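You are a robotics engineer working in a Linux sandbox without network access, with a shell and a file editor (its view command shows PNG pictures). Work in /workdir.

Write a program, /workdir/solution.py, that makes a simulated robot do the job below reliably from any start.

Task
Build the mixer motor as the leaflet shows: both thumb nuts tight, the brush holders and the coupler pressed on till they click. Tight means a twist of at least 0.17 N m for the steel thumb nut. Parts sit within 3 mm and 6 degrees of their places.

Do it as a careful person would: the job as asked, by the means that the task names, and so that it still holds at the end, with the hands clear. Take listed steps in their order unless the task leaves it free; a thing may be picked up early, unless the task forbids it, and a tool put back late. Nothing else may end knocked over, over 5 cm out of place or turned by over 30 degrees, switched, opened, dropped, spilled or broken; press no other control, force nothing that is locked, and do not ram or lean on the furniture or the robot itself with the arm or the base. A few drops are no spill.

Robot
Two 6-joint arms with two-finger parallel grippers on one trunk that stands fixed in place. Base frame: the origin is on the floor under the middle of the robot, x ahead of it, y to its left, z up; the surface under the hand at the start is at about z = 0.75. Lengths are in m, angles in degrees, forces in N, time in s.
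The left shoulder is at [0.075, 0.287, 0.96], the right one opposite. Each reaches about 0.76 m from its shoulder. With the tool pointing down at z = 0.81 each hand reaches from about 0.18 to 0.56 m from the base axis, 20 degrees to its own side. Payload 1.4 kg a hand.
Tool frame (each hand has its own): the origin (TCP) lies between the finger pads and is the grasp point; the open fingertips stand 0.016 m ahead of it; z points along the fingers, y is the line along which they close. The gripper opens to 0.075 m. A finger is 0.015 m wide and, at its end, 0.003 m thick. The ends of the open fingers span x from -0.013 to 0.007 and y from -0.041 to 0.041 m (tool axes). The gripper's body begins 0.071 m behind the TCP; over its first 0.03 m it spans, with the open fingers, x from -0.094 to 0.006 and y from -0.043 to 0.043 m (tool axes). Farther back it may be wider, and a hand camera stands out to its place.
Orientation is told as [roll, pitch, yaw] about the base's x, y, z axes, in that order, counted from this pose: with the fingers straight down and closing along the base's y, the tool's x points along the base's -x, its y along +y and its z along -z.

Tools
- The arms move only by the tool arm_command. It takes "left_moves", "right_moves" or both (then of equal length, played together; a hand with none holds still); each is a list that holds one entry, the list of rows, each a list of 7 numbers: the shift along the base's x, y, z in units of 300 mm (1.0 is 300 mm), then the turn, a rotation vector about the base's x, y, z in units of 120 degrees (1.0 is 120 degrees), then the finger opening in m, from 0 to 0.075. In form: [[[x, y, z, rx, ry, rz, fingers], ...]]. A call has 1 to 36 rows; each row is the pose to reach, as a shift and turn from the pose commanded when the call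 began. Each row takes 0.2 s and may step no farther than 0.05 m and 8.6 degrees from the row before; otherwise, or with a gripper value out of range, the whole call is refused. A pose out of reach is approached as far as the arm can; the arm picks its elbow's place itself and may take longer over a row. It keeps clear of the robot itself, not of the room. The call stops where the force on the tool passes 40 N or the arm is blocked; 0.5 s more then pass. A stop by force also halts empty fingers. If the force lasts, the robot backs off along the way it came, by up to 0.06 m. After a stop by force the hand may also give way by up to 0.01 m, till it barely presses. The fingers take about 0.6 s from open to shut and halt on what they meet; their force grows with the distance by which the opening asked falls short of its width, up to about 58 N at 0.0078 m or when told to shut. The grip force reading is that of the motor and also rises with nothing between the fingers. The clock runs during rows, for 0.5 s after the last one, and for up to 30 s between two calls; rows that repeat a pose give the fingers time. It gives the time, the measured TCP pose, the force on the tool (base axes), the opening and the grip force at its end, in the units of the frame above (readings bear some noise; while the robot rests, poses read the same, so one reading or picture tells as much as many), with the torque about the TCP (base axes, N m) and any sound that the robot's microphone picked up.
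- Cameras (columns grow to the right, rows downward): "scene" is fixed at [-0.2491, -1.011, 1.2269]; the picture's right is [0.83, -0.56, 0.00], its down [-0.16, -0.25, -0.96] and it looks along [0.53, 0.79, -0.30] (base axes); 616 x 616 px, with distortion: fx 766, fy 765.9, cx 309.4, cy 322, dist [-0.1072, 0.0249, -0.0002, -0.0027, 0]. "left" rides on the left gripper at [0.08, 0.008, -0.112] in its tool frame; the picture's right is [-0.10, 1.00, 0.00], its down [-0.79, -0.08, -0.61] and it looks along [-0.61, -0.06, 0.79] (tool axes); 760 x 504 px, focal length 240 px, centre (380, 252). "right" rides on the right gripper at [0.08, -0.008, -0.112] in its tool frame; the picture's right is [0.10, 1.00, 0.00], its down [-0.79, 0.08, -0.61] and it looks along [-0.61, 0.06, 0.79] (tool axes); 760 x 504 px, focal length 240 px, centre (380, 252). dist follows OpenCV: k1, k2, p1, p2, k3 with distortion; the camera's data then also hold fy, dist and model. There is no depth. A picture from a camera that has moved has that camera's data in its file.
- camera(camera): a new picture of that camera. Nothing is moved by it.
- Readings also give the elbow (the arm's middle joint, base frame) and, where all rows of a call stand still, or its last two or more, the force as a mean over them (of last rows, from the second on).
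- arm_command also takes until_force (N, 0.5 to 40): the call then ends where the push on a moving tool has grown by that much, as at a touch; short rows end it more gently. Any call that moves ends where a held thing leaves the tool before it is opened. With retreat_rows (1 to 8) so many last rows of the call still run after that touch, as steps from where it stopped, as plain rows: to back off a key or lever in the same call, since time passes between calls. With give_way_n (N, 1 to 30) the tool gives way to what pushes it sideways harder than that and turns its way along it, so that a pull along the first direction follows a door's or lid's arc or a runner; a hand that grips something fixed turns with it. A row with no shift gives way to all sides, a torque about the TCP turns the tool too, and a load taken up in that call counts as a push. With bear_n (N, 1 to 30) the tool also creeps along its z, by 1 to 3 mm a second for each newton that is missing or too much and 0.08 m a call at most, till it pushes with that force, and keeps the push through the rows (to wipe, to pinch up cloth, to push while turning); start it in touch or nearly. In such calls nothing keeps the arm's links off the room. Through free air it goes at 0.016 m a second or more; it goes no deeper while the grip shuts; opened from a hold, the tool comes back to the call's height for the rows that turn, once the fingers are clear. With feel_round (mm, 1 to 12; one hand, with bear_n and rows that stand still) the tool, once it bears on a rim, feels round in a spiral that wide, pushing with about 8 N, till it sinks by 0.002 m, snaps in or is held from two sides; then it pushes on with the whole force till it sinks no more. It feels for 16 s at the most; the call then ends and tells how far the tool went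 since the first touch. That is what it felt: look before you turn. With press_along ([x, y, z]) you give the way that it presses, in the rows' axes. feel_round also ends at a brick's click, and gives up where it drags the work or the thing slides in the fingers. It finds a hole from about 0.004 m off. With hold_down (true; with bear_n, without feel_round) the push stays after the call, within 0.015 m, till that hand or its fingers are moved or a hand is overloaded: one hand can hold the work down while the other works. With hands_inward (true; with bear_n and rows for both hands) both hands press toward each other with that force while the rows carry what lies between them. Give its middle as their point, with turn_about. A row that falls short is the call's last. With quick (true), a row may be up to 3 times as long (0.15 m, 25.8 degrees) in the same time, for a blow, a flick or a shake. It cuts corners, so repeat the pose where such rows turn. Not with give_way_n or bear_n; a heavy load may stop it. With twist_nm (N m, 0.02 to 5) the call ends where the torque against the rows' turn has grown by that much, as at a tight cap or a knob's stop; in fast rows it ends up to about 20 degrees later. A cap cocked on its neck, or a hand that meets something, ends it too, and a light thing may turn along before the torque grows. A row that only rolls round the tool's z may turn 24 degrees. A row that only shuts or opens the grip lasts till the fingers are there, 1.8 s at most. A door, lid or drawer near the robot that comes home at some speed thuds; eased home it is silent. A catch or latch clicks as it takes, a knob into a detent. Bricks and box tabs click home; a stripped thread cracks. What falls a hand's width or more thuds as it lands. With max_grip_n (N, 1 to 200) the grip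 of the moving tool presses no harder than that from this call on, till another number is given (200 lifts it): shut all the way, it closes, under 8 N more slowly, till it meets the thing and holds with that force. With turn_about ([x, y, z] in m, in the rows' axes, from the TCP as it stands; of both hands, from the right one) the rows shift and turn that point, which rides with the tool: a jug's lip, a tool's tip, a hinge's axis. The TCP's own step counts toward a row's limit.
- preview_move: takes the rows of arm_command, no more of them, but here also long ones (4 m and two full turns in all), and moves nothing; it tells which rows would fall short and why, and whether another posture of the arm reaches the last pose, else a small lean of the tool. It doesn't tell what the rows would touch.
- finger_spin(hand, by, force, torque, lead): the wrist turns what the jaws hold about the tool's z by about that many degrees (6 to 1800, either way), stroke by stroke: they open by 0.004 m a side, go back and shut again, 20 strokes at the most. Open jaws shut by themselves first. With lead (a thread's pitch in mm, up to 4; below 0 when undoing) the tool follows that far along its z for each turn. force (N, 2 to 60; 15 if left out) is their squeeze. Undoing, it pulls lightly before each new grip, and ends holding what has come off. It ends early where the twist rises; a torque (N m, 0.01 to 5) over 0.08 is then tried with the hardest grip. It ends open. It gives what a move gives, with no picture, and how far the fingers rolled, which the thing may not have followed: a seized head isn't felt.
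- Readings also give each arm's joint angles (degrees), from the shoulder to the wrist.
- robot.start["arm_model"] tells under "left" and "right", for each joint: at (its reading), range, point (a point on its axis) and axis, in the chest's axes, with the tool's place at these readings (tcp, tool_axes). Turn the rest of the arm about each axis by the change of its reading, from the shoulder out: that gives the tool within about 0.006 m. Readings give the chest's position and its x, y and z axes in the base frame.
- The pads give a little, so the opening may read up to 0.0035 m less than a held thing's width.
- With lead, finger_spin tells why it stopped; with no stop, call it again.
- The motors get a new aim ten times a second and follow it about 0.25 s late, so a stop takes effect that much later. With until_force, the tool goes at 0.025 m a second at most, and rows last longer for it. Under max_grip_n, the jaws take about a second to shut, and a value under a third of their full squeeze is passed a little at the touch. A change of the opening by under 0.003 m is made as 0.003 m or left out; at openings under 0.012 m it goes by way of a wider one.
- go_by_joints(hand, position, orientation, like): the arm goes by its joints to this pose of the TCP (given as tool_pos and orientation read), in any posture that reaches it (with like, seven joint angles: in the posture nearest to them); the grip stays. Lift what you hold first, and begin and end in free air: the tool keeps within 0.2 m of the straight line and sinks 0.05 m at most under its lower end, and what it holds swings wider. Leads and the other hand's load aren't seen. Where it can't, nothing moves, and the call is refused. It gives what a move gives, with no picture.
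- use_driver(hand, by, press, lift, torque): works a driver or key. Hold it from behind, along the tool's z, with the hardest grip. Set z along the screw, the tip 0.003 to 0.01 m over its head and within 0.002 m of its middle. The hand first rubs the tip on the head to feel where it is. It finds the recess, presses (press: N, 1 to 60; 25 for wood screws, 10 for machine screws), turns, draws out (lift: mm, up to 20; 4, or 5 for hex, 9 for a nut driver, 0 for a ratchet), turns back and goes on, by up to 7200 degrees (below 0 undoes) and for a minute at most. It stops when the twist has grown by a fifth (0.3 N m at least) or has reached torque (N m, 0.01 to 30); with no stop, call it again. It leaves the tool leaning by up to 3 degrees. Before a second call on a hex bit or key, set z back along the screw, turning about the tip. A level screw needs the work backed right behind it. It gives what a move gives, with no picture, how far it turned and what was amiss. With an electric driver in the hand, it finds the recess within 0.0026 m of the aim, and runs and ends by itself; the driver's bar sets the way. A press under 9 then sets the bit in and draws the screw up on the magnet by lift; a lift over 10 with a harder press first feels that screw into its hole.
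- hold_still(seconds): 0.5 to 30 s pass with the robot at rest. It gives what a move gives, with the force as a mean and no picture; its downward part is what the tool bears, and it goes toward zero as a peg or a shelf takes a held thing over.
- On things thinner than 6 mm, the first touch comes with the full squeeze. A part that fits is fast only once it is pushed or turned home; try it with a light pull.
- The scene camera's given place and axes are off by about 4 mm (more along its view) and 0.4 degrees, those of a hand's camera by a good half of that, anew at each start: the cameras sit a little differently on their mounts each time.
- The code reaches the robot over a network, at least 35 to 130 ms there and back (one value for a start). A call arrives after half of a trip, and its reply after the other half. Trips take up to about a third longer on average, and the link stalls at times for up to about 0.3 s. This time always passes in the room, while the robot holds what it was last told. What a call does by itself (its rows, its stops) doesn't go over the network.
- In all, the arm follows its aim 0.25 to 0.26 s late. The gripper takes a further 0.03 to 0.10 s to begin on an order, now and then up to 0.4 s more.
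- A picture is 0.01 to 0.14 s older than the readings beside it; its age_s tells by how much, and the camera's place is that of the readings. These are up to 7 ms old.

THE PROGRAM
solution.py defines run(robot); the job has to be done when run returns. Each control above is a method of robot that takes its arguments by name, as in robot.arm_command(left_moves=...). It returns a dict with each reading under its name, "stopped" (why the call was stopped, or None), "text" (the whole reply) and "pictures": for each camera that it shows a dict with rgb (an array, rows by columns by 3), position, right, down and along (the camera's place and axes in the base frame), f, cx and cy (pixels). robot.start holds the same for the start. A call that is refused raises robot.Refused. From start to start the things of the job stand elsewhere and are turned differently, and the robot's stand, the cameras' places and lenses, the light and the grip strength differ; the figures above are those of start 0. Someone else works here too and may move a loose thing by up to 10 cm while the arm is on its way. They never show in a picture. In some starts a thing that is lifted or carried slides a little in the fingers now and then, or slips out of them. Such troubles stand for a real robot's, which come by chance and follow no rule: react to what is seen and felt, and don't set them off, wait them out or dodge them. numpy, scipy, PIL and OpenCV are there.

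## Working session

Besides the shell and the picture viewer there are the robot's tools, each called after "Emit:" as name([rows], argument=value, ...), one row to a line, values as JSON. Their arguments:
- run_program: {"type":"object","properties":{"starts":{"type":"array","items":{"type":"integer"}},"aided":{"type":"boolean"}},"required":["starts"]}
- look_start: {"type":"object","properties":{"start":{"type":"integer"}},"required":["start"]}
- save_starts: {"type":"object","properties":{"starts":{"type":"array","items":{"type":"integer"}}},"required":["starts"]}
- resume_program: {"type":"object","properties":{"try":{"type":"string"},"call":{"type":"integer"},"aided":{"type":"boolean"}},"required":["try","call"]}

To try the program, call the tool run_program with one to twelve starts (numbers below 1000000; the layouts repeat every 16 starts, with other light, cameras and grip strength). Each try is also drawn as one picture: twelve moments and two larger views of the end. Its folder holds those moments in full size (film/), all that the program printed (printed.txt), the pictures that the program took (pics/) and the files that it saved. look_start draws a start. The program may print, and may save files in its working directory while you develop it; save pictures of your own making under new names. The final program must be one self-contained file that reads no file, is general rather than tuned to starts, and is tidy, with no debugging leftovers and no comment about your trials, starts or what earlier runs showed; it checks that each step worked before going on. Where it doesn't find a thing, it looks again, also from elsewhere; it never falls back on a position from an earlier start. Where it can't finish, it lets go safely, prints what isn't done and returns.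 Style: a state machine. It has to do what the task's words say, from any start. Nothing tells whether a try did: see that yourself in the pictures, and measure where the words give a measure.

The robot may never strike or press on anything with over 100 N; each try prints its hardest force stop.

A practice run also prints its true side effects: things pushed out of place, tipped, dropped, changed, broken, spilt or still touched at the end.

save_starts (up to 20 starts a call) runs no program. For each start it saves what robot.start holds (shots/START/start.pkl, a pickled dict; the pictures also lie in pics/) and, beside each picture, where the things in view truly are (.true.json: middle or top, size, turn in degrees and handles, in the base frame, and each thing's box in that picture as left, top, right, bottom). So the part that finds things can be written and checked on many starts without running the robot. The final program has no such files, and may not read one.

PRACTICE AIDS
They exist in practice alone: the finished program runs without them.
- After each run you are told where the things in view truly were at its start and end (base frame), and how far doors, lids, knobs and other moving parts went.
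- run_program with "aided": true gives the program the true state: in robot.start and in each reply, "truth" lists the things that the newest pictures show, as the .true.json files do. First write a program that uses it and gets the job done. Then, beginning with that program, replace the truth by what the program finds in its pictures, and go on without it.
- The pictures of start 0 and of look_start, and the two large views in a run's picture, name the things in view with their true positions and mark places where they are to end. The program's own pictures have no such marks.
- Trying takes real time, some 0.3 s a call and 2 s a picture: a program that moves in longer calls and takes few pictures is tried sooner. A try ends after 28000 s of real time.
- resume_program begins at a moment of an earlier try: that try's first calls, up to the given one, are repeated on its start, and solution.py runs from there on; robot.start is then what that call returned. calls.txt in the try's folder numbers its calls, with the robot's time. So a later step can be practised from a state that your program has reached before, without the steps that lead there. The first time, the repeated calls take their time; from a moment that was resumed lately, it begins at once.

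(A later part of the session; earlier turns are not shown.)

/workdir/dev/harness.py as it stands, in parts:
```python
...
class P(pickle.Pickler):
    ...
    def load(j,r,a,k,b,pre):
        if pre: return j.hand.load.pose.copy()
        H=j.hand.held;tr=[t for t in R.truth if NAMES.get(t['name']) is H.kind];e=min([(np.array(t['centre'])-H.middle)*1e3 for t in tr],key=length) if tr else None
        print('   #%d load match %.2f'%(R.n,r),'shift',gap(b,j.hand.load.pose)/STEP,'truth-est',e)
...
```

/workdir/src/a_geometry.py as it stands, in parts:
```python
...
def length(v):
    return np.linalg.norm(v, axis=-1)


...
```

```bash
cd /workdir; cat src/c_catalog.py; cat src/d_arm.py; sed -n 1,110p src/k_plan.py
```

```text
# ---------------------------------------------------------------- the parts

STUD_X, STUD_TOP, SOCKET_Y = 40, 108, 28      # mm, in the frame's axes
PLANK, PLATE_TOP = 8, 14                      # mm, how thick the peg board and the frame's plate are
RED, GOLD, NAVY, COPPER = (180, 93, 78), (102, 73, 34), (56, 59, 80), (168, 95, 55)
STEEL, SLATE, BLACK = (175, 171, 162), (72, 66, 61), (52, 42, 32)


def frame_shape():
    plate = mirrored([(64.3, 38.5), (62.7, 42.7), (58.5, 44.25)])
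    shape = Shape(3.0).loop(plate, 2.4, 12.6).prism(plate, 0, 13.2)
    shape.spacing = 2.0
    shape.circle(17, 23.2).circle(13.2, 22.4).circle(6, 18.5).barrel(16.9, 14, 18.5).prism(ring(13, 8), 18, 18.7).rim(15, 24)
    for side in (1, -1):
        block = rectangle(9.95, 11.45, (0, side * SOCKET_Y))
        shape.loop(block, 14.2, 28.9).loop(rectangle(5.2, 7.2, (0, side * SOCKET_Y)), 29.8).prism(block, 14, 29.4)
        shape.barrel(2.87, 14, STUD_TOP - 3, (side * STUD_X, 0)).circle(1.5, STUD_TOP - 0.3, at=(side * STUD_X, 0))
        shape.prism(ring(1.5, 3, (side * STUD_X, 0)), STUD_TOP - 3, STUD_TOP)
    return shape


def bearing_shape():
    shape = Shape().circle(12.9, 0.5, 9.4).barrel(12.9, 0.3, 9.6)
    return shape.circle(10.35, 0, 10).circle(6.9, 0, 10).circle(4.3, 0.6, 9.4).paint(RED, ring(8.6, 12), 0, 10)


def pillar_shape(height, colour):
    shape = Shape().circle(6.87, 0.6, height - 0.7).circle(3.5, 0.5, height - 0.5).barrel(6.9, 0.3, height - 0.3)
    return shape.paint(colour, ring(6.9, 12), 0.35 * height, 0.65 * height)


def holder_shape():
    body, peg = rectangle(7.3, 11.7), rectangle(4.1, 6.8)
    shape = Shape().loop(body, 9.5, 22.7).posts(body, 10.5, 21.5).prism(rectangle(7.6, 11.9), 9.2, 22.8)
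    shape.loop(peg, 0.3).posts(peg, 1, 9).prism(peg, 0, 9)
    for side, (half, y) in product((1, -1), ((4.1, 14.0), (2.5, 15.4))):
        face = [(x, side * y, z) for x, z in rectangle(half, half, (0, 16.1))]
        for a, b in zip(face, face[1:] + face[:1]):
            shape.line(a, b)
    return shape.prism(rectangle(4.1, 14.2), 12, 20.2).paint(SLATE, rectangle(7.8, 6), 12, 16, 20)


def stator_shape():
    core = mirrored([(47.9, 8.9), (21.8, 27.9)])
    shape = Shape(2.5).loop(core, 6.5, 25.8).posts(core, 7, 25).prism(core, 6.3, 26.2).circle(18.25, 6.3, 26.3)
    for side in (1, -1):
        shape.circle(3.1, 6.3, 26.3, at=(side * STUD_X, 0))
        winding = [(x, side * y) for x, y in ((-18, 17), (-9, 26), (9, 26), (18, 17))]
        shape.prism(winding, 26.2, 32).prism(winding, 1, 6.3)
    return shape


def armature_shape():
    shape = Shape().barrel(4, 2, 10).barrel(6.5, 10, 13).barrel(10, 13, 27).barrel(16, 28, 33)
    shape.barrel(17, 33.5, 54).barrel(15.4, 54, 61).barrel(6.5, 64, 73).barrel(3.95, 73, 121.5)
    shape.circle(10, 13).circle(17, 34, 54).circle(15.4, 61).circle(6.5, 73).circle(3.0, 122.7)
    return shape.paint(COPPER, ring(11, 12), 61).paint(COPPER, ring(15.4, 12), 57.5).paint(COPPER, ring(10, 12), 20)


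def bridge_shape():
    plate = mirrored([(50, 8), (14, 19)])
    shape = Shape(2.5).loop(plate, 0.2, 6.8).prism(plate, 0, 7)
    shape.circle(16.86, 12.3).circle(13.25, 11.2).prism(ring(16.86, 12), 7, 11.3).rim(15, 13)
    for side in (1, -1):
        shape.circle(3.2, 0, 7, at=(side * STUD_X, 0))
    return shape


def nut_shape():
    shape = Shape().circle(12.5, 4.5, 13.3).circle(2.95, 0.3, 13.6).barrel(12.5, 4.5, 13.7).barrel(7, 0, 4.5)
    return shape.paint(STEEL, ring(8.6, 12), 14)


def fan_shape():
    shape = Shape().circle(27.2, 8.4).circle(8.8, 17.2).circle(4.4, 17.8).prism(ring(27, 16), 6.3, 8.4)
    shape.prism(ring(8.5, 8), 0, 17.5)
    for direction in ring(1, 12):
        shape.line([*direction * 11, 18.4], [*direction * 26, 18.4])
    return shape.rim(27, 18)


def coupler_shape():
    shape = Shape().circle(14.8, 0.7, 15).barrel(14.85, 0.3, 15.3).prism(ring(11, 8), 15.3, 18)
    return shape.paint(BLACK, ring(14.85, 12), 5, 10)


def board_shape():
    plank, block = rectangle(99.7, 21.7), rectangle(21.7, 21.7, (78, 0))
    shape = Shape(3.0).loop(plank, 0.3, 7.8).prism(plank, 0, PLANK).loop(block, 21.8).prism(block, 8, 22)
    for x in (-82, -44, -6, 32):
        shape.barrel(2.7, 8, 22, (x, 0))
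    return shape.circle(4.4, 22, at=(78, 0))


@dataclass(eq=False)
class Kind:
    name: str
    shape: Shape
    height: float                   # mm
    count: int = 1
    period: float = 0               # degrees after which it looks the same; 0 if it is round
    rests: tuple = ((0, 0),)        # how it can lie: turn about its y, height of its origin (mm)
    reversible: bool = False        # the same upside down

    def __post_init__(self):
        self.radius = length(self.shape.skin[:, :2]).max()
        self.middle = np.array([0, 0, self.height / 2 * MM])
        self.extent = length(self.shape.skin - self.middle).max()

    def resting(self, rest, yaw, spot):
        """Its pose with its middle over spot."""
        tip, lift = rest
        R = about("z", yaw) @ about("y", tip)
        return pose(R, np.append(spot, BENCH + lift * MM) - (R @ self.middle) * [1, 1, 0])


FRAME = Kind("frame", frame_shape(), STUD_TOP, period=180)
BEARING = Kind("bearing", bearing_shape(), 10, 2, rests=((0, 0), (90, 13)), reversible=True)
HOLDER = Kind("brush holder", holder_shape(), 23, 2, 180, rests=((90, 7.9), (0, 0), (180, 23)))
BRASS = Kind("brass pillar", pillar_shape(38, GOLD), 38, 2, rests=((0, 0), (90, 7)), reversible=True)
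STATOR = Kind("stator", stator_shape(), 33, period=180)
ARMATURE = Kind("armature", armature_shape(), 123, rests=((0, 0), (90, 17)))
BLUE = Kind("blue pillar", pillar_shape(20, NAVY), 20, 2, rests=((0, 0), (90, 7)), reversible=True)
BRIDGE = Kind("bridge", bridge_shape(), 13, period=180)
NUT = Kind("thumb nut", nut_shape(), 14, 2, rests=((0, 0), (90, 12.5), (180, 14)))
FAN = Kind("fan", fan_shape(), 18, period=30)
COUPLER = Kind("coupler", coupler_shape(), 18, rests=((0, 0), (90, 15), (180, 18)))
BOARD = Kind("peg board", board_shape(), 22, period=360)
KINDS = (FRAME, BOARD, STATOR, BRIDGE, FAN, ARMATURE, BEARING, COUPLER, HOLDER, NUT, BRASS, BLUE)


@dataclass(eq=False)
class Thing:
    kind: Kind
    pose: np.ndarray
    rest: tuple = (0, 0)

    @property
    def settled(self):
        """Its pose, put exactly at the height and tilt of its rest."""
        return self.kind.resting(self.rest, angle(-self.pose[0, 1], self.pose[1, 1]), self.middle[:2])

    @property
    def middle(self):
        return carry(self.pose, self.kind.middle)

    @property
    def skin(self):
        return carry(self.pose, self.kind.shape.skin)

    @property
    def turns(self):
        """Whether a turn about the vertical changes its looks."""
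        return self.kind.period > 0 or abs(self.pose[2, 2]) < 0.9


# ---------------------------------------------------------------- arm kinematics

SIDES = {"left": 1, "right": -1}
DOWN = np.diag([-1.0, 1.0, -1.0])       # tool axes with the fingers straight down
SHOULDER_OUT, UPPER_ARM, FOREARM, WRIST_LINK = 0.02, 0.264, 0.2523, 0.0739
WRIST_TO_TCP = np.array([0.044, 0.0, 0.1664])
WIDEST = 0.075


def arm_root(hand):
    return np.array([0.06, 0.3 * SIDES[hand], 0.96])


def tool_axes(yaw, pitch=0.0, lean=0.0):
    """Fingers down, turned by yaw; pitch lowers the hand camera, lean rolls sideways."""
    return about("z", yaw) @ about("y", -np.asarray(pitch)) @ about("x", lean) @ DOWN


def joints_for(hand, T):
    """Swing, upper arm and forearm elevation, pitch, lean and roll in degrees. Out of reach, the arm is stretched."""
    R = T[..., :3, :3]
    wrist = T[..., :3, 3] - R @ WRIST_TO_TCP - arm_root(hand)
    swing = angle(wrist[..., 1], wrist[..., 0])
    R = about("z", -swing) @ R
    pitch = angle(R[..., 0, 2], -R[..., 2, 2])
    lean = np.degrees(np.arcsin(np.clip(R[..., 1, 2], -1, 1)))
    roll = angle(-R[..., 1, 0], R[..., 1, 1])
    out = length(wrist[..., :2]) - SHOULDER_OUT - WRIST_LINK * np.sin(np.radians(pitch))
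    up = wrist[..., 2] + WRIST_LINK * np.cos(np.radians(pitch))
    span = np.hypot(out, up)
    fold = (span ** 2 + UPPER_ARM ** 2 - FOREARM ** 2) / (2 * span * UPPER_ARM)
    upper = np.arctan2(up, out) + np.arccos(np.clip(fold, -1, 1))
    fore = angle(up - UPPER_ARM * np.sin(upper), out - UPPER_ARM * np.cos(upper))
    return np.stack([swing, np.degrees(upper), fore, pitch, lean, roll], -1)


def chain(hand, q):
    """The tool pose, and the places of shoulder, elbow, forearm's end and wrist."""
    swing, upper, fore, pitch, lean, roll = np.moveaxis(q, -1, 0)
    plane = about("z", swing)
    points = [arm_root(hand) + SHOULDER_OUT * plane[..., 0]]
    for link, elevation in ((UPPER_ARM, upper), (FOREARM, fore), (WRIST_LINK, pitch - 90)):
        points.append(points[-1] + link * (plane @ about("y", -elevation))[..., 0])
    R = tool_axes(swing, pitch, lean) @ about("z", -roll)
    return pose(R, points[-1] + R @ WRIST_TO_TCP), np.stack(points, -2)


def joint_room(q):
    """Degrees left to the nearest joint limit; negative where the pose cannot be had."""
    swing, upper, fore, pitch, lean, roll = np.moveaxis(q, -1, 0)
    room = np.stack([100 - np.abs(swing), 135 - upper, (upper - fore - 8) / 2, 161 - upper + fore,
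                     88 - np.abs(76.24 + fore - pitch), 88 - np.abs(lean), 118 - np.abs(roll)])
    return room.min(0)


def camera_mount(hand):
    side = SIDES[hand]
    along, right = unit(np.array([-0.08, -0.008 * side, 0.104])), unit(np.array([-0.1 * side, 1, 0]))
    return pose(np.c_[right, np.cross(along, right), along], [0.08, 0.008 * side, -0.1115])


# ---------------------------------------------------------------- the gripper's bulk (tool axes)

def finger_corners(profile):
    """The finger on the +y side, shut; it thickens from the tip to its root."""
    return np.array([(x, y, z) for x, z in profile for y in (0, np.interp(-z, [-16, 8, 56], [3, 6, 25.5]))]) * MM


def box_corners(x0, x1, half_y, z0, z1):
    return np.array([(x, y, z) for x in (x0, x1) for y in (-half_y, half_y) for z in (z0, z1)]) * MM


FINGER = [finger_corners([(6.5, 16), (-5, 16), (-30, -11), (6.5, -11)]),
          finger_corners([(6.5, -8), (-27, -8), (-38, -20), (-38, -68), (6.5, -68), (6.5, -56), (-38, -56)]),
          finger_corners([(-36, -18), (-96, -51), (-96, -68), (-36, -68), (-36, -56)])]
BODY = [box_corners(-94, 6, 47, -101, -68), box_corners(-75, -13, 31, -200, -100)]
CAMERA = [box_corners(72, 105, 24, -140, -106), box_corners(-15, 75, 12, -132, -114)]


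def gripper_pieces(opening):
    fingers = [(piece + [0, opening / 2, 0]) * [1, side, 1] for side in (1, -1) for piece in FINGER]
    return fingers + BODY


@lru_cache(maxsize=None)
def gripper_solids(opening_mm):
    return [half_spaces(piece) for piece in gripper_pieces(opening_mm * MM)]


# ---------------------------------------------------------------- what the readings miss

class Calibration:
    """Joint offsets, sag, and the errors of an arm's root and camera mount (degrees and mm)."""

    USUAL = np.r_[np.zeros(6), 0.04, 0.04, 0.45, 0.82, 0, 0, 0.5, 0, -0.8, 0, np.zeros(6)]
    SPREAD = np.r_[0.3, 0.6, 0.7, 2.3, 1.5, 2.8, 0.015, 0.02, 0.15, 0.1,
                   0.5, 0.5, 0.9, 0.2, 0.35, 0.3, 1.7, 1.5, 2.0, 0.2, 0.2, 0.2]

    def __init__(self, hand, values=USUAL):
        self.hand, self.values = hand, values
        anchor = pose(DOWN, [0.39, 0.3 * SIDES[hand], 0.88])        # mid-reach, where the read position is right
        q = joints_for(hand, anchor)
        self.usual_bend = self.bend(q)
        self.root = (nudged(pose(position=anchor[:3, 3]), values[10:16] * STEP)
                     @ pose(position=-chain(hand, q + self.usual_bend)[0][:3, 3]))
        self.mount = nudged(camera_mount(hand), values[16:22] * STEP)

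    def bend(self, q):
        """By how much the true joints differ from the read ones."""
        T, points = chain(self.hand, q)
        plane = about("z", q[..., 0])
        hand_middle = T[..., :3, 3] + T[..., :3, :3] @ [-0.035, 0, -0.09]
        out = (np.concatenate([points, hand_middle[..., None, :]], -2) * plane[..., None, :, 0]).sum(-1)
        weights = np.array([0, 11.8, 8.8, 3.9, 7.8])
        loads = [-(out[..., k + 1:] - out[..., k, None]) @ weights[k + 1:] for k in range(3)]
        lean_axis = (plane @ about("y", -q[..., 3]))[..., 0]
        loads.append((np.cross(hand_middle - points[..., 3, :], -weights[-1] * UP) * lean_axis).sum(-1))
        bend = np.broadcast_to(self.values[:6], q.shape).copy()
        bend[..., 1:5] += np.stack(loads, -1) * self.values[6:10]
        bend[..., 1:4] = np.cumsum(bend[..., 1:4], -1)
        return bend

    def tool_at(self, q):
        """The true tool pose at these read joints."""
        return self.root @ chain(self.hand, q + self.bend(q))[0]

    def joints_for(self, T):
        """The joints to be read with the tool truly at T."""
        true = joints_for(self.hand, inverse(self.root) @ T)
        return true - self.bend(true - self.bend(true))

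    def rough_joints(self, T):
        """As joints_for, but quick for many poses."""
        return joints_for(self.hand, inverse(self.root) @ T) - self.usual_bend


# ---------------------------------------------------------------- choosing grasps

@dataclass(frozen=True)
class Pinch:
    """A way to hold a part, in mm: the point on its axis that is gripped, and how far ahead of the TCP that lies."""
    height: float
    depth: float
    width: float
    turn: float = 0         # 0: the fingers close along the part's y; 90: along its x
    steepest: float = 90    # degrees by which the tool may be pitched against the part's axis
    cost: float = 0
    aside: float = 0        # the point lies this far off the axis, along the part's y
    tip: float = 0          # the part is gripped as it lies when turned by this about its y
    slack: float = 3        # by how much the fingers may be too high or too low


def across(*values, **options):
    """Both pinches that close along the part's x as it lies."""
    return [Pinch(*values, turn=turn, **options) for turn in (90, -90)]


def by_faces(height):
    """The pinches for a wheel that stands on its edge."""
    return across(height / 2, 10, height, tip=90, steepest=24, cost=1)


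PINCHES = {
    FRAME: across(24, 11, 20, steepest=48, aside=SOCKET_Y),
    BEARING: [Pinch(8, 13, 26, slack=1.2), Pinch(6, 12.5, 26, cost=1.5, slack=1.5), *by_faces(10)],
    HOLDER: [Pinch(17, 11, 15.6, turn=90, steepest=32), Pinch(16, 12, 30, cost=1),
             *across(11.5, 11, 23, steepest=44, tip=90), Pinch(15, 13, 30, tip=180, steepest=56, cost=1)],
    BRASS: [Pinch(29, 8, 14, slack=4), Pinch(21, 12, 14, cost=1), Pinch(21, 14.5, 14, cost=2, slack=2)],
    STATOR: [Pinch(17, 4, 56, steepest=44, slack=4)],
    ARMATURE: [Pinch(100, 0, 8, slack=20), Pinch(85, 6, 8, cost=1, slack=20)],
    BLUE: [Pinch(13, 9, 14), Pinch(11, 12, 14, cost=1), Pinch(11, 14.5, 14, cost=2, slack=2)],
    BRIDGE: [Pinch(5, 13, 38, steepest=44, slack=1.5), Pinch(6.5, 13, 38, steepest=44, cost=1, slack=1.5)],
    NUT: [Pinch(9.5, 11, 25, slack=1.5), Pinch(6, 13, 25, tip=180, steepest=56, cost=1, slack=2), *by_faces(14)],
    FAN: [Pinch(11, 10, 54, steepest=44)],
    COUPLER: [Pinch(10, 10, 30), Pinch(8, 10, 30, tip=180, steepest=56, cost=1), *by_faces(18)],
}
PICK_GAP, RELEASE_GAP = 9 * MM, 5 * MM      # between an open finger and the part
REGRASP_COST = 4.0


@dataclass(eq=False)
class Grasp:
    pinch: Pinch
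    pitch: float

    @property
    def width(self):
        return self.pinch.width * MM

    @cached_property
    def tool(self):
        """The tool's pose in the part's axes."""
        pinch = self.pinch
        R = about("y", -pinch.tip) @ tool_axes(pinch.turn, self.pitch)
        return pose(R, ([0, pinch.aside, pinch.height] - R @ [0.5, 0, pinch.depth]) * MM)


@lru_cache(maxsize=None)
def grasps_of(kind):
    pitches = np.r_[either_way(56, 4), -90, -78, -66, 66, 78, 90]
    return [Grasp(pinch, pitch) for pinch in PINCHES[kind] for pitch in pitches if abs(pitch) <= pinch.steepest]


def symmetries(kind, T):
    """The turns that leave the part, lying as at T, as it is."""
    if kind.period:
        yaws = np.arange(0, 360, kind.period)
    elif abs(T[2, 2]) > 0.999:
        yaws = np.arange(0, 360, 15)
    else:
        yaws = angle(T[2, 1], T[2, 0]) + np.array([0, 180])
    turns = pose(about("z", yaws))
    flipped = pose(about("y", 180), 2 * kind.middle)
    return np.vstack([turns, turns @ flipped]) if kind.reversible and abs(T[2, 2]) < 0.9 else turns


def shortfall(value, least, ample):
    """A cost that is 0 from ample on, 2 at least, and endless under that."""
    return np.where(value < least, np.inf, 2 * np.clip((ample - value) / (ample - least), 0, 1) ** 2)


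@lru_cache(maxsize=None)
def bulk_at(opening_mm):
    return Bulk(min(opening_mm * MM, WIDEST))


def reach_cost(arm, tools, rise):
    low, high = (arm.rough_joints(shifted(tools, lift * UP)) for lift in (0, rise))
    return shortfall(np.minimum(joint_room(low), joint_room(high) + 1.5), 5, 16) + 0.1 * (low[..., 5] / 90) ** 2


def likeness(tools, other):
    """Whether tool poses lie within 3 cm and 30 degrees of another."""
    cosine = ((tools[:, :3, :3] * other[:3, :3]).sum((1, 2)) - 1) / 2
    return (length(tools[:, :3, 3] - other[:3, 3]) < 0.03) & (cosine > np.cos(np.radians(30)))


class Placement:
    """One pose of a part, and what each grasp of each hand costs there."""

    step = None     # the leaflet's step whose seat this is

    def __init__(self, thing, world, cloud, rise, finger_gap, least_room):
        self.thing, self.cloud, self.rise, self.finger_gap, self.least_room = thing, cloud, rise, finger_gap, least_room
```

```bash
cd /workdir; for r in 028 029 030; do for d in runs/${r}_start*; do awk '/INSERT/{s=""} / push [0-9]/{s=s" "$3"@"$7$8} /snap/{s=s" SNAP"} /FITTED (brush|coupler)/{print FILENAME, $3, s, "| match", $(NF>0?6:6), $7, $8, $9,$10,$11}' $d/out.txt; done; done | sed 's/runs.//; s/.out.txt//' | cut -c1-200
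```

```text
028_start41 brush  9@26.8923.76] SNAP 15@27.2818.37] | match match 0.31 [ 0.11 -0.01 -0.84]
028_start41 brush  9@-28.2323.66] SNAP 15@-28.2118.28] | match match 0.22 [ 0.07 -0.11 6.12]
028_start41 coupler  9@-0.27128.8 15@-1.17126.87] SNAP 21@-1.06124.05] | match 0.22 [-0.35 0.29 0.27] coupler (-0.0
028_start42 brush  9@28.9523.19] SNAP 15@18.41]miss | match match 0.46 [-0.16 0.16 -0.42] holder
028_start42 brush  9@-27.6223.54] SNAP 15@-27.5618.3 | match match 0.47 [-0.41 0.22 0.91] holder
028_start42 coupler  9@-0.11130.13] SNAP 15@-0.92128.23] | match 0.42 [0.03 0.13 1.09] coupler (1.0
028_start43 brush  9@27.5424.26] SNAP 15@27.3219.48] | match match 0.37 [ 0.3 0.2 -0.38]
028_start43 brush  9@-26.2623.69] SNAP 15@-25.8718.49] | match match 0.48 [-0.13 0.09 -0.52] holder
028_start43 coupler  9@-1.04130.51] 15@-1.14129.53] 21@-1.12128.35] 27@-1.31127.3 33@0.45121.08] 9@-1.39130.21] 15@-1.54129. 21@-1.58127.7 27@-0.79126.78] 33@0.78120.48] 9@-1.12130. 15@-1.43128.51] 21
028_start44 brush  9@28.624.33] SNAP 15@19.46]miss | match match 0.46 [-0.07 0.05 -0.91] holder
028_start44 brush  9@-26.9522.81] SNAP 15@-26.817.93] | match match 0.40 [0.33 0.31 0.2 ]
028_start44 coupler  SNAP 9@0.86129.23] | match 0.30 [-0.11 -0.16 -0.7 ] coupler
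028_start45 brush  9@22.26]miss SNAP 15@17.49]miss | match match 0.48 [ 0.18 0.18 -0.11]
028_start45 brush  9@-27.1623.31] SNAP 15@-26.9618.33] | match match 0.49 [ 0.27 0.21 -0.58]
028_start45 coupler  9@-1.15131.69] SNAP 15@0.09129.78] | match 0.41 [-0.03 0.42 0.82] coupler (0.1
028_start47 brush  9@-28.623.5 SNAP 15@-28.9519.45] | match match 0.51 [-0.06 0.14 -0.52] holder
028_start47 brush  9@22.72]miss SNAP 15@19.27]miss | match match 0.37 [-0.01 0.03 0.91] holder
028_start47 coupler  9@0.07130.22] SNAP 15@0.18129.04] | match 0.40 [ 0.5 -0.06 2.47] coupler
029_start48 brush  9@22.23]miss SNAP 15@17.1] | match match 0.33 [ 0.1 -0.09 -1.33]
029_start48 brush  9@-27.5822.84] SNAP 15@-27.0118.63] | match match 0.52 [0.35 0.27 0.58] holder
029_start48 coupler  9@0.73128.81] SNAP 15@0.73126.44] | match 0.50 [-0.06 0.24 0.44] coupler (-0.0
029_start49 brush  9@-29.0522.24] SNAP 15@-28.6316.87] | match match 0.36 [-0.13 0.16 -0. ]
029_start49 brush  9@28.2723.08] SNAP 15@28.6717.97] | match match 0.44 [-0.36 0.07 0.02] holder
029_start49 coupler  9@-1.33128.48] SNAP 15@-3.29125.93] | match 0.38 [-0.11 -0.09 -1.34] coupler (1.0
029_start50 brush  9@22.54]miss SNAP 15@17.54]miss | match match 0.47 [ 0.43 -0.15 0.31]
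029_start50 brush  9@-27.3923.56] SNAP 15@-27.1918.62] | match match 0.53 [ 0.13 0.19 -0.36]
029_start50 coupler  9@-0.51130.06] SNAP 15@0.16128.66] | match 0.33 [-0.18 0.17 0.94] coupler (-0.8
029_start51 brush  9@-27.8323.64] SNAP 15@-27.218.82] | match match 0.51 [-0.48 0.09 -0.15] holder
029_start51 brush  9@29.6525.13] SNAP 15@20.73]miss | match match 0.47 [-0.24 0.08 -0.22] holder
029_start51 coupler  9@-0.56130.34] SNAP 15@-1.37128.79] | match 0.41 [ 0.26 0.43 -1.08] coupler
029_start52 brush  9@-28.3122.2 SNAP 15@-28.0317.04] | match match 0.59 [-0.21 0.2 -0.06] holder
029_start52 brush  9@23.35]miss SNAP 15@18.75]miss | match match 0.56 [ 0.26 -0.17 0.98]
029_start52 coupler  9@-0.33128.36] SNAP 15@-0.7126.29] | match 0.48 [-0.39 0.3 1.28] coupler (0.0
029_start53 brush  9@-29.0323.02] SNAP 15@-28.8417.53] | match match 0.46 [ 0.07 0.09 -0.92]
029_start53 brush  9@22.5] SNAP 15@17.71]miss | match match 0.32 [ 0.13 0.08 -1.05]
029_start53 coupler  9@-1.41127.29] 15@-1.4125.99] SNAP 21@-1.63124.59] | match 0.39 [ 0.52 -0.07 0.19] coupler
029_start54 brush  9@-27.2522.92] SNAP 15@-26.7517.09] | match match 0.51 [-0.61 0.17 0.19] holder
029_start54 brush  9@29.1824.22] SNAP 15@29.6718.44] | match match 0.51 [-0.16 0.02 -1.43] holder
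029_start54 coupler  9@-1.15129.04] 15@-1.17127.49] SNAP 21@-1.1124.63] | match 0.44 [-0.53 0.19 1.51] coupler (0.0
029_start58 brush  9@-27.8423.21] SNAP 15@-27.4918.1 | match match 0.50 [-0.18 0.11 -0.31] holder
029_start58 brush  9@26.69]miss 15@25.56]miss 21@23.66]miss 27@19.12]miss 33@18.05]miss 9@26.05]miss 15@25.47]miss 21@23.38]miss 27@18.63]miss 33@17.9] 9@21.7] SNAP 15@16.8] | match match 0.45 [ 0.04 
030_start55 brush  9@-28.7622.85] SNAP 15@-29.0317.79] | match match 0.38 [-0.13 0.16 -0.31] holder
030_start55 brush  9@22.62]miss SNAP 15@17.36]miss | match match 0.36 [ 0.01 -0.09 -0.75]
030_start55 coupler  9@1.79128.07] 15@3.33126.52] SNAP 21@4.08124.22] | match 0.36 [ 0.32 0.45 -0.19] coupler
030_start56 brush  9@29.2823.7 SNAP 15@30.118.6 | match match 0.37 [ 0.31 -0.1 0.84]
030_start56 brush  9@-28.8524.45] SNAP 15@-29.1419.57] | match match 0.35 [-0.24 -0.05 -0.57] holder
030_start57 brush  9@-29.5727.17] 15@-29.8525.42] 21@-30.1223.6 27@-28.4821.05] SNAP 33@-25.877.73] | match match 0.29 [ 0.15 0.12 -0.12]
030_start57 brush  9@23.94]miss SNAP 15@18.58]miss | match match 0.37 [ 0.16 0.1 -0.54]
030_start57 coupler  9@2.59127.93] SNAP 15@2.26125.69] | match 0.37 [-0.06 0.1 -0.89] coupler (0.9
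030_start59 brush  9@22.52]miss SNAP 15@17.27]miss | match match 0.55 [ 0.24 -0.09 0.13]
030_start59 brush  9@-28.4122.6 SNAP 15@-28.4717.73] | match match 0.57 [-0.13 0.24 -0.38] holder
030_start59 coupler  9@-1.23129.9 SNAP 15@-0.39127.9 | match 0.33 [-0.28 -0.25 0.1 ] coupler
030_start60 brush  9@23.07]miss SNAP 15@17.79]miss | match match 0.47 [ 0.14 -0.03 -0.49]
030_start60 brush  9@-29.6627.17] 15@-29.0625.86] 21@-28.4524.77] 27@-25.8520.88] 33@-26.2329.03] SNAP 9@-27.9718.16] | match match 0.53 [ 0.02 0.15 -0.3
030_start60 coupler  9@-1.4128.46] 15@-2.18127.08] SNAP 21@-2.54124.81] | match 0.40 [ 0.4 0.03 -1.74] coupler
030_start61 brush  9@22.07]miss SNAP 15@17.34]miss | match match 0.52 [ 0.19 -0.14 -0.31]
030_start61 brush  9@-28.6822.33] SNAP 15@-28.5917.16] | match match 0.46 [ 0.22 0.1 -0.34]
030_start61 coupler  9@0.4129.07] SNAP 15@1.09127.4 | match 0.36 [ 0.05 -0. 1.23] coupler
030_start62 brush  9@-27.4123.44] SNAP 15@-26.8617.77] | match match 0.53 [ 0.15 0.23 -0.16]
030_start62 brush  9@23.54]miss SNAP 15@18.36]miss | match match 0.49 [0.33 0.27 0.39] holder
030_start62 coupler  9@0.69125.46] 15@1.65124.27] SNAP 21@2.33121.85] | match 0.52 [0.09 0.03 0.3 ] coupler
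030_start63 brush  9@-27.4623.89] SNAP 15@-28.5119.32] | match match 0.51 [-0.15 0.21 -0.43] holder
030_start63 brush  9@27.82]miss 15@27.32]miss 21@24.84]miss 27@22.85]miss 33@22.45]miss | match match 0.04 [-0.01 -0.04 10.77] holder
030_start63 coupler  9@2.45127.3 15@3.84125.42] SNAP 21@4.83122.63] | match 0.30 [-0.62 0.08 -3.1 ] coupler
```

```bash
cd /workdir; grep -h "heard" runs/02[89]_*/out.txt runs/030_*/out.txt | grep -o "heard[^']*" | sort | uniq -c; awk '/PICK.*coupler/{p=1} p' runs/028_start43/out.txt | grep -v "arm_command {} None \['stops" | cut -c1-210 | head -70
```

```text
     64 heard: snap
      2 heard: thud
== #795 PICK t=1390 real=1722 cpu=79 coupler left pitch 12 pinch 0 cost 1.1 (array([0.38, 0.22, 0.76]), (0, 0)) -> (0, 0, 129)
   #797 SEEN coupler match 0.43 shift [ 1.51  0.3  -0.31 -0.04 -0.01 -0.73] truth-est [-1.7  -0.49  0.05]
   #798 arrive miss [ 1.3   1.58 -0.67 -0.23 -0.05 -0.05]
   #800 arrive miss [-0.77 -0.29 -0.03  0.03  0.    0.17]
   #801 fingers 21.0 -> 28.8 54.8
   #801 TAKEN miss [-0.37 -0.19  0.37  0.02 -0.    0.27] truth-est [-1.09  0.4   0.05]
== #802 BRING t=1400 real=1727 cpu=79 
== #803 INSERT t=1404 real=1730 cpu=79 
   #804 load match 0.75 shift [-1.17  0.32 -0.26  0.06 -8.39 -0.01] truth-est [ 0.53  0.16 -2.47]
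   #804 motor match 0.38 shift [ 0.66 -0.11  0.25  0.28  0.11 -0.24] part at [ -1.03   1.81 155.21]  coupler (-0.3 2.0 z0 153.0) t1 y-141
   #808 arrive miss [ 1.5  -1.87  1.81 -0.13  0.33 -0.26]
   #809 load match 0.69 shift [ 0.06  0.1  -0.34  0.04 -0.21 -0.  ] truth-est [ 1.29 -0.5  -1.89]
   #809 motor match 0.42 shift [-0.57  0.04 -0.27 -0.08 -0.11  0.17] part at [  1.69   0.8  146.81]  coupler (1.0 0.2 z0 145.0) t8 y-142
   #810 work (0.002,) at [ -0.22  -0.99 134.1 ] miss [-0.82  0.37 -1.1   0.05  0.35  0.21] F [ 1.  -1.3  1.4]
   #811 load match 0.65 shift [ 0.11 -0.03 -0.03 -0.01  0.18  0.  ] truth-est [ 0.93 -0.35 -2.21]
   #811 motor match 0.40 shift [ 0.54  0.36  0.38  0.06  0.17 -0.08] part at [ -0.54  -0.02 133.75]  coupler (-0.8 -1.2 z0 132.0) t8 y-142
   #812 work (0.002, 0.002, 2) at [ -0.47  -0.91 132.62] miss [-0.59  0.51 -9.61  0.32  0.76  0.13] F [-0.3  1.   4. ]
   #813 push 9 at [ -0.81  -1.04 130.51] miss [-0.83  1.06 -1.51 -0.26  0.18  0.33] F [-1.2  1.4  9.4]
   #814 push 15 at [ -0.62  -1.14 129.53] miss [-0.92  0.84 -0.53 -0.09  0.28  0.23] F [-1.3  1.2 15.3]
   #815 push 21 at [ -0.84  -1.12 128.35] miss [-0.81  1.03  0.65 -0.06  0.42  0.33] F [-1.5  1.4 21.2]
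   #816 push 27 at [ -0.52  -1.31 127.3 ] miss [-1.15  0.86  1.71 -0.35  0.13  0.33] F [-2.6  2.9 26.1]
   #817 push 33 at [  0.79   0.45 121.08] miss [ 0.19 -0.55  7.93 -0.93 -0.45  0.43] F [-1.4  1.3 30.9]
   #818 work () at [ -0.15  -1.58 130.39] miss [ -1.17   0.28 -12.3    0.41   1.17   0.41] F [-0.8  0.4  3.4]
   #819 load match 0.57 shift [-0.12  0.05  0.04  0.   -0.38 -0.  ] truth-est [-0.63 -1.51 -1.82]
   #819 motor match 0.38 shift [ 0.21  0.94  0.26 -0.08 -0.13  0.18] part at [ -1.29  -1.97 130.1 ]  coupler (-1.8 -1.3 z0 129.0) t7 y-143
   #820 work () at [  0.24   0.7  144.04] miss [ 0.75 -0.3   1.97 -0.16  0.3   0.51] F [-2.3  1.1 -0.2]
   #821 load match 0.74 shift [ 0.02  0.01 -0.04 -0.01 -0.05  0.  ] truth-est [-0.39 -1.39 -2.8 ]
   #821 motor match 0.44 shift [ 0.23 -0.1   0.2   0.2  -0.13  0.17] part at [  0.87   0.71 143.88]  coupler (-0.2 1.0 z0 142.0) t8 y-143
   #822 work (0.0025,) at [ -0.4   -0.52 132.95] miss [-0.23  0.78  0.05  0.22  0.17  0.38] F [0.4 0.  0.3]
   #823 load match 0.65 shift [ 0.07 -0.07  0.01 -0.    0.13  0.  ] truth-est [ 0.67 -0.99 -1.87]
   #823 motor match 0.42 shift [-0.35 -0.35  0.04  0.03  0.18 -0.16] part at [  0.    -0.29 132.9 ]  coupler (-0.8 -1.2 z0 132.0) t8 y-143
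   #824 work (0.002, 0.002, 2) at [ -0.72  -1.41 132.37] miss [-1.07  0.8  -9.37  0.51  0.63  0.22] F [ 0.4 -0.4  3.3]
   #825 push 9 at [ -1.04  -1.39 130.21] miss [-1.1   1.22 -1.21  0.13  0.28  0.42] F [-0.2  0.7  9.5]
   #826 push 15 at [ -0.79  -1.54 129.  ] miss [-1.31  1.02  0.    0.05  0.23  0.42] F [-0.4  1.1 14.4]
   #827 push 21 at [ -0.98  -1.58 127.7 ] miss [-1.31  1.22  1.3   0.04  0.23  0.52] F [-2.6  1.5 19.7]
   #828 push 27 at [ -1.82  -0.79 126.78] miss [-0.4   1.93  2.22 -0.04  0.18  0.62] F [-2.1  1.2 24.8]
   #829 push 33 at [ -0.19   0.78 120.48] miss [ 0.73  0.22  8.53 -0.58 -0.27  0.51] F [-2.3  1.9 30.3]
   #830 work () at [ -0.2   -1.84 129.83] miss [ -1.46   0.41 -12.35   0.38   1.01   0.39] F [-4.7  2.5  1.9]
   #831 load match 0.58 shift [-0.12  0.04 -0.04  0.01 -0.49 -0.  ] truth-est [ 0.23 -1.56 -1.84]
   #831 motor match 0.38 shift [-0.22  0.31 -0.38 -0.05  0.07 -0.02] part at [ -0.64  -2.09 130.26]  coupler (-1.6 -2.3 z0 129.0) t7 y-143
   #832 arm_command {} None ['left hand out of reach, approached as far as the arm can: row 6 (row 6: joint 4 at its end (1 is at the shoulder); short by 0.006 m and 0.0 degrees)']
   #832 work () at [ -0.23  -0.28 140.15] miss [0.01 0.19 5.85 0.22 0.69 0.49] F [-0.3  0.4  0.1]
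   #833 load match 0.66 shift [ 0.03 -0.    0.   -0.    0.14  0.  ] truth-est [ 0.83 -1.19 -2.73]
   #833 motor match 0.46 shift [ 0.03 -0.31  0.33 -0.01 -0.1  -0.02] part at [  0.11  -0.43 139.81]  coupler (-0.8 -1.2 z0 138.0) t8 y-143
   #834 work (0.003,) at [ -0.58  -0.24 133.12] miss [-0.1   0.9  -0.12  0.29  0.04 -0.1 ] F [-2.2  1.4 -1.2]
   #835 load match 0.63 shift [ 0.09 -0.02  0.01 -0.    0.18  0.  ] truth-est [ 0.11 -0.62 -2.02]
   #835 motor match 0.44 shift [ 0.22 -0.26  0.05  0.02 -0.06  0.06] part at [ -0.23  -0.02 133.05]  coupler (-1.0 -0.2 z0 132.0) t8 y-142
   #836 work (0.002, 0.002, 2) at [ -1.05  -0.94 132.27] miss [-0.55  0.95 -9.28  0.78  0.61 -0.05] F [ 1.1 -0.5  2.5]
   #837 push 9 at [ -0.81  -1.12 130.  ] miss [-0.9   0.88 -1.    0.32  0.21 -0.05] F [-1.8  2.1  8.8]
   #838 push 15 at [ -1.26  -1.43 128.51] miss [-1.1   1.39  0.49  0.28  0.29 -0.06] F [-1.3  0.6 13.3]
   #839 push 21 at [ -1.26  -1.43 127.61] miss [-1.1   1.39  1.39  0.28  0.29 -0.06] F [-0.5  1.7 20.8]
   #840 push 27 at [ -0.61  -0.66 125.96] miss [-0.53  0.68  3.04  0.07  0.05 -0.06] F [-0.7  1.5 26. ]
   #841 push 33 at [  0.25   0.41 120.56] miss [ 0.21 -0.23  8.44 -0.33 -0.43 -0.05] F [-1.9  1.4 29.9]
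   #842 arm_command {} None ['heard: snap']
   #842 work () at [ -1.59  -1.67 129.85] miss [ -1.02   1.56 -12.29   0.97   1.07  -0.16] F [-2.3  1.8  2.8]
   #843 load match 0.60 shift [-0.07  0.02 -0.06  0.01 -0.59 -0.  ] truth-est [ 0.9  -1.17 -1.88]
   #843 motor match 0.39 shift [-0.34 -0.04 -0.54 -0.2   0.16 -0.18] part at [ -2.02  -1.79 130.45]  coupler (-2.6 -2.5 z0 129.0) t6 y-142
== #843 RELEASE t=1474 real=1904 cpu=82 
   #844 fingers 40.0 -> 39.7 0.0
   #846 motor match 0.39 shift [ 0.48 -0.19  0.41  0.18 -0.2   0.16] part at None None
   #846 FITTED coupler 1 match 0.23 [0.2  0.02 1.31]  coupler (0.0 0.0 z0 129.0) t1 y-142
   TRUTH frame [0.409, 0.005] 80.0 t0: coupler (0.0 0.0 z0 129.0) t1 y-142
== #846 PLAN t=1476 real=1909 cpu=82 
== #846 FINISH t=1476 real=1909 cpu=82 
   #847 arm_command {} None ['left hand out of reach, approached as far as the arm can: row 1 (row 1: joint 4 at its end (1 is at the shoulder); short by 0.008 m and 0.0 degrees)']
The motor is built.
```

```bash
cd /workdir; cat dev/mv.py; python3 dev/mv.py 030 56 519 530 | cut -c1-250;python3 dev/mv.py 030 56 612 622 | cut -c1-250; ls runs/030_start56/ runs/030_start56/film; sed -n 488,496p runs/030_start56/calls.txt | cut -c1-300; cat dev/off.py
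```

```text
from off import *
run,s,a,b=sys.argv[1],*map(int,sys.argv[2:5])
for l in pickle.load(open(f'/workdir/runs/{run}_start{s}/moves.pkl','rb')):
    if a<=l['n']<=b:
        qc,qr=joints_for(l['hand'],l['c']),joints_for(l['hand'],l['r'])
        print(l['n'],'%.1f'%l['t'],l['hand'][0],l['state'][:4],'cmd',(l['c'][:3,3]*1e3).round(),'read-cmd',(gap(l['c'],l['r'])[:3]*1e3).round(),'q',qc.round(),'dq',(qr-qc).round(1),'F',l['F'].round())
519 749.9 l REGR cmd [419.  48. 874.] read-cmd [0. 1. 3.] q [-30.  51. -11.  -2.   2. 106.] dq [ 0.2  0.1  0.6 -0.  -0.2 -0.3] F [1. 0. 1.]
520 750.7 l REGR cmd [419.  48. 870.] read-cmd [-0.  0.  3.] q [-30.  51. -12.  -2.   2. 107.] dq [ 0.1  0.2  0.5 -0.  -0.3 -0.4] F [0. 0. 1.]
521 752.1 l REGR cmd [419.  48. 870.] read-cmd [-0.  0.  2.] q [-30.  51. -12.  -2.   2. 107.] dq [ 0.   0.3  0.4  0.1 -0.  -0.1] F [0. 0. 2.]
524 759.3 l TIGH cmd [419.  48. 875.] read-cmd [ 1. -1.  2.] q [-40.  40.  -4.  -2.   2. -51.] dq [ 0.1  0.1  0.4  0.3 -0.3  0.5] F [ 2. -1.  1.]
525 760.2 l TIGH cmd [419.  48. 875.] read-cmd [-1.  0.  0.] q [-40.  40.  -4.  -2.   2. -51.] dq [-0.   0.3 -0.2  0.2 -0.1  0.4] F [0. 0. 0.]
527 767.3 l TIGH cmd [418.  48. 865.] read-cmd [-1.  8. -2.] q [-30.  51. -13.  -2.   2. 107.] dq [ 0.3  0.1 -0.3 -1.   1.4 -0.2] F [4. 0. 1.]
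528 768.3 l TIGH cmd [418.  48. 865.] read-cmd [ 4. 13. -2.] q [-30.  51. -13.  -2.   2. 107.] dq [ 0.8 -0.  -0.1 -0.8  2.6 -0.2] F [2. 2. 0.]
529 769.2 l TIGH cmd [418.  48. 865.] read-cmd [ 0.  8. -1.] q [-30.  51. -13.  -2.   2. 107.] dq [ 0.2  0.1 -0.1 -0.9  1.9 -0.1] F [ 0.  2. -0.]
530 770.0 l RELE cmd [418.  48. 865.] read-cmd [ 0.  8. -1.] q [-30.  51. -13.  -2.   2. 107.] dq [ 0.2  0.1 -0.1 -0.9  1.9 -0.1] F [-0.  1. -0.]
612 895.9 l REGR cmd [419.  49. 868.] read-cmd [ 1. -1.  3.] q [-30.  50. -12.  -2.   2. 106.] dq [ 0.1  0.1  0.6  0.3 -0.2 -0.4] F [ 1. -0.  0.]
613 896.8 l REGR cmd [419.  49. 868.] read-cmd [ 1. -0.  3.] q [-30.  50. -12.  -2.   2. 106.] dq [ 0.2  0.1  0.5  0.3 -0.3 -0.1] F [ 2. -2.  1.]
616 904.0 l TIGH cmd [421.  49. 874.] read-cmd [-1. -1.  1.] q [-40.  40.  -4.  -2.   2. -52.] dq [-0.1  0.   0.2 -0.  -0.2  0.7] F [-5.  4. -1.]
617 905.0 l TIGH cmd [421.  49. 874.] read-cmd [-0. -0.  1.] q [-40.  40.  -4.  -2.   2. -52.] dq [ 0.   0.1  0.2  0.2 -0.1  0.3] F [ 0. -0.  0.]
619 912.0 l TIGH cmd [420.  49. 865.] read-cmd [-2.  7. -3.] q [-30.  50. -13.  -2.   2. 106.] dq [ 0.3 -0.2 -0.4 -1.2  1.  -0.3] F [-3.  3. -0.]
620 913.1 l TIGH cmd [423.  62. 863.] read-cmd [0. 0. 0.] q [-29.  50. -13.  -3.   4. 106.] dq [0. 0. 0. 0. 0. 0.] F [ 1.  2. -0.]
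621 914.1 l TIGH cmd [423.  62. 863.] read-cmd [ 1.  3. -1.] q [-29.  50. -13.  -3.   4. 106.] dq [ 0.1 -0.1  0.  -0.3  0.7 -0. ] F [-0. -0. -0.]
622 914.9 l RELE cmd [423.  62. 863.] read-cmd [ 1.  3. -1.] q [-29.  50. -13.  -3.   4. 106.] dq [ 0.1 -0.1  0.  -0.3  0.7 -0. ] F [ 1. -0.  0.]
runs/030_start56/:
calls.txt
ck
film
film.png
moves.pkl
out.txt
pics
printed.txt
solution.py
v

runs/030_start56/film:
00_0s.png
01_39s.png
02_67s.png
03_118s.png
04_177s.png
05_251s.png
06_310s.png
07_437s.png
08_603s.png
09_787s.png
10_875s.png
11_1015s.png
488 702.0 s camera
489 706.9 s arm_command
490 709.0 s arm_command
491 710.4 s arm_command
492 715.2 s arm_command
493 717.3 s arm_command
494 718.3 s arm_command
495 719.3 s arm_command
496 720.0 s arm_command
import sys,os,time; sys.path.insert(0,'/workdir/dev')
os.environ['OMP_NUM_THREADS']='1';os.environ['OPENBLAS_NUM_THREADS']='1'
import lib,build,pickle; build.load(globals())
np.set_printoptions(suppress=True,precision=2,linewidth=200);cv2.setNumThreads(1)
NAMES={'motor frame':FRAME,'ball bearing':BEARING,'long brass pillar':BRASS,'short blue pillar':BLUE,'stator':STATOR,'armature':ARMATURE,'bearing bridge':BRIDGE,'cooling fan':FAN,'brush holder':HOLDER,'steel thumb nut':NUT,'black coupler':COUPLER,'peg board':BOARD}
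def true_thing(t):
    k=NAMES[t['name']];R=about('z',t['yaw'])
    if k is HOLDER and t['tilt']>45: R=R@about('y',-90)
    T=pose(R,np.array(t['centre'])-R@k.middle);rest=(0,8 if T[2,3]>.755 else 0)
    if k is HOLDER and t['tilt']>45: T=T@pose(about('z',180));rest=k.rests[0]
    return Thing(k,T,rest)
def mkview(l,cal):
    h=l['cam'];T=pose(lib.rpy2R(l['read'][h+'_orientation']),l['read'][h+'_tool_pos']);v=View(l['pic'],cal[h],joints_for(h,T),l['read'][h+'_width']);v.tag=l['tag'];v.truth=l['truth'];return v
def survey(s,cached=True):
    dn=f'/workdir/runs/008_start{s}' if isinstance(s,int) else s;L=lib.load_log(dn);cal={h:Calibration(h) for h in SIDES}
    V=[mkview(l,cal) for l in L if l['tag']=='survey'];f=dn+'/cal.pkl'
    if cached and os.path.exists(f):
        vals,cams,spots=pickle.load(open(f,'rb'));cal={h:Calibration(h,vals[h]) for h in SIDES}
        for v,c in zip(V,cams): v.camera=c;v.mount=cal[v.hand].mount
    else:
        spots,eq=calibrate_by_spots(V,cal);F=search([k for k in KINDS for i in range(k.count)],V,[]);calibrate_by_things(V,cal,F,eq);print('found',len(F));pickle.dump(({h:c.values for h,c in cal.items()},[v.camera for v in V],spots),open(f,'wb'))
    tr={(t['name'],tuple(t['centre'])):t for l in L for t in l['truth'] or [] if t['name'] in NAMES}
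    return L,V,cal,spots,[true_thing(t) for t in tr.values()]
def draw(v,things,c,half=.04,n=300,others=()):
    p=dict(rgb=v.rgb,f=v.focal,cx=v.centre[0]+.5,cy=v.centre[1]+.5);c=np.asarray(c);im=lib.look_at(p,c,half,n,v.camera)
    z=unit(c-v.eye);ex=unit(np.cross(z,UP));ey=np.cross(z,ex)
    for t in things:
        X=carry(t.pose,t.kind.shape.outline(carry(inverse(t.pose),v.eye))[0]);X=X[~v.behind(X,[o for o in list(things)+list(others) if o is not t])];d=X-v.eye;d=d/(d@z)[:,None]*length(c-v.eye)
        for u in np.c_[d@ex,d@ey]/half*n/2+n/2: cv2.circle(im,tuple((u*16).astype(int)),12,(0,255,0),-1,16,4)
    return im
STARTS=(1,4,7,12,13,14,15)
import glob
def ld(run,n,start=None):
    d=glob.glob('/workdir/runs/%s_start%s'%(run,'*' if start is None else start))[0];p=pickle.load(open(d+'/v/%04d.pkl'%n,'rb'))
    v=View(dict(rgb=cv2.imdecode(p['png'],1),f=p['f'],cx=380,cy=252),Calibration(p['hand'],p['cal']),p['joints'],p['opening']);v.truth=p['truth'];v.n=n;return v
def ldjob(run,n,start=None):
    d=glob.glob('/workdir/runs/%s_start%s'%(run,'*' if start is None else start))[0]
    f=max((f for f in glob.glob(d+'/ck/*') if int(os.path.basename(f)[:4])<=n),key=os.path.getmtime)
    class U(pickle.Unpickler):
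        def persistent_load(s,i): return None if i=='robot' else KINDS[int(i[1:])] if i[0]=='K' else STAGES[int(i[1:].split(',')[0])][int(i.split(',')[1])]
        def find_class(s,m,n): return globals()[n] if m in('harness','__main__','off') else super().find_class(m,n)
    j=U(open(f,'rb')).load()
    return j
def save(f,ims,cols=3):
    ims=list(ims);ims+=[np.zeros_like(ims[0])]*(-len(ims)%cols)
    cv2.imwrite(f,np.vstack([np.hstack(ims[i:i+cols]) for i in range(0,len(ims),cols)]))
def topview(W,extra=(),S=1000):
    im=np.full((int(.75*S),int(1.3*S),3),255,np.uint8);px=lambda p:(int((.65-p[1])*S),int((.85-p[0])*S))
    for x in np.arange(.1,.85,.1): cv2.line(im,px((x,-.65)),px((x,.65)),(225,225,225));cv2.putText(im,'%.1f'%x,px((x,.64)),0,.4,0)
    for y in np.arange(-.6,.65,.1): cv2.line(im,px((.1,y)),px((.85,y)),(225,225,225));cv2.putText(im,'%.1f'%y,px((.11,y)),0,.4,0)
    C=W.cloud()
    for p in C[np.argsort(C[:,2])]: cv2.circle(im,px(p),1,tuple(int(c) for c in cv2.applyColorMap(np.uint8([[np.clip((p[2]-.75)/.15*255,0,255)]]),cv2.COLORMAP_JET)[0,0]),-1)
    for t in W.things: cv2.putText(im,t.kind.name[:5],px(t.middle+[.015,-.012,0]),0,.4,0)
    for P in extra:
        for p in P: cv2.circle(im,px(p),2,(255,0,255),-1)
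    return im
class Rb: start={f'{h}_{k}':v for h in SIDES for k,v in dict(orientation=[0,0,0],tool_pos=[.3,SIDES[h]*.3,1],width=.07,wrist_force=[0,0,0],torque=[0,0,0]).items()}|dict(pictures={h:dict(position=np.zeros(3)) for h in SIDES})
def world(l):
    things,spots=pickle.load(open('/workdir/dev/worlds.pkl','rb'))[l]
    return World([Thing(KINDS[k],T,r) for k,T,r in things],spots,{h:Calibration(h) for h in SIDES})
def views(run,s,a,b): return [ld(run,int(f[-8:-4]),s) for f in sorted(glob.glob(f'/workdir/runs/{run}_start{s}/v/*')) if a<=int(f[-8:-4])<=b]
def resurvey(run,s):
    V=[ld(run,int(f[-8:-4]),s) for f in sorted(glob.glob(f'/workdir/runs/{run}_start{s}/v/*'))[:24]];cal={h:Calibration(h) for h in SIDES}
    spots,eq=calibrate_by_spots(V,cal);tr={(t['name'],tuple(t['centre'])):t for v in V for t in v.truth or [] if t['name'] in NAMES}
    return V,cal,spots,eq,[true_thing(t) for t in tr.values()]
```

```bash
cd /workdir/dev; cat > t9.py <<'E'
from off import *
for run in sys.argv[1:]:
  for d in sorted(glob.glob(f'/workdir/runs/{run}_start*')):
    L=pickle.load(open(d+'/moves.pkl','rb'));out=[]
    for a,b in zip(L,L[1:]):
        if a['state']=='TIGHTEN' and a['w']>.031 and b['w']<.03 and b['state']=='TIGHTEN':
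            g=gap(a['c'],a['r'])[:3]*1e3;out.append((length(g[:2]),g[2],(a['r'][2,3]-.75)*1e3))
    o=np.array(out)
    if len(o): print(d[-11:],len(o),'lat mean %.1f max %.1f'%(o[:,0].mean(),o[:,0].max()),'z',o[:,1].min().round(1),o[:,1].max().round(1),'first reads',o[:6,2].round(1))
E
python3 t9.py 029 030
```

```text
029_start48 32 lat mean 1.1 max 2.5 z -4.2 -0.3 first reads [119.  119.4 122.  121.3 121.8 122.8]
029_start49 41 lat mean 1.2 max 2.2 z -4.4 -1.5 first reads [124.6 124.8 125.6 126.3 125.8 126.7]
029_start50 32 lat mean 0.8 max 2.3 z -2.9 -0.8 first reads [119.6 120.5 121.2 121.2 122.8 122.1]
029_start51 32 lat mean 1.5 max 2.8 z -3.3 3.9 first reads [115.6 117.4 119.5 119.4 120.  119.2]
029_start52 39 lat mean 1.6 max 2.9 z -2.9 0.9 first reads [123.5 121.2 123.  123.  122.6 123.2]
029_start53 38 lat mean 1.6 max 2.6 z -2.9 1.6 first reads [117.5 118.3 119.8 120.5 119.5 120. ]
029_start54 33 lat mean 1.8 max 3.6 z -4.5 -0.8 first reads [123.5 125.2 124.9 124.  124.2 125.1]
029_start58 45 lat mean 1.4 max 2.7 z -2.5 2.2 first reads [123.3 122.4 122.3 122.7 123.2 123.3]
030_start55 26 lat mean 2.2 max 3.9 z -3.0 1.7 first reads [120.6 120.6 122.4 123.1 122.4 123. ]
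030_start56 7 lat mean 7.6 max 8.5 z -3.2 -2.0 first reads [112.6 112.9 112.6 113.1 112.4 112.3]
030_start57 34 lat mean 1.4 max 3.2 z -3.7 2.0 first reads [124.3 126.3 127.  127.4 127.  127.6]
030_start59 33 lat mean 1.8 max 3.2 z -4.2 -0.4 first reads [121.5 120.9 120.7 121.2 121.5 120.5]
030_start60 33 lat mean 1.1 max 2.6 z -13.9 -1.0 first reads [119.2 118.5 119.9 121.4 119.8 121.5]
030_start61 32 lat mean 1.0 max 2.2 z -3.0 -0.5 first reads [119.3 120.  120.4 121.3 120.4 120.5]
030_start62 34 lat mean 1.4 max 2.3 z -3.9 -0.2 first reads [117.2 118.8 118.9 119.4 119.8 118.3]
030_start63 23 lat mean 2.8 max 6.1 z -8.2 0.8 first reads [121.  120.2 120.9 119.8 121.5 120.3]
```

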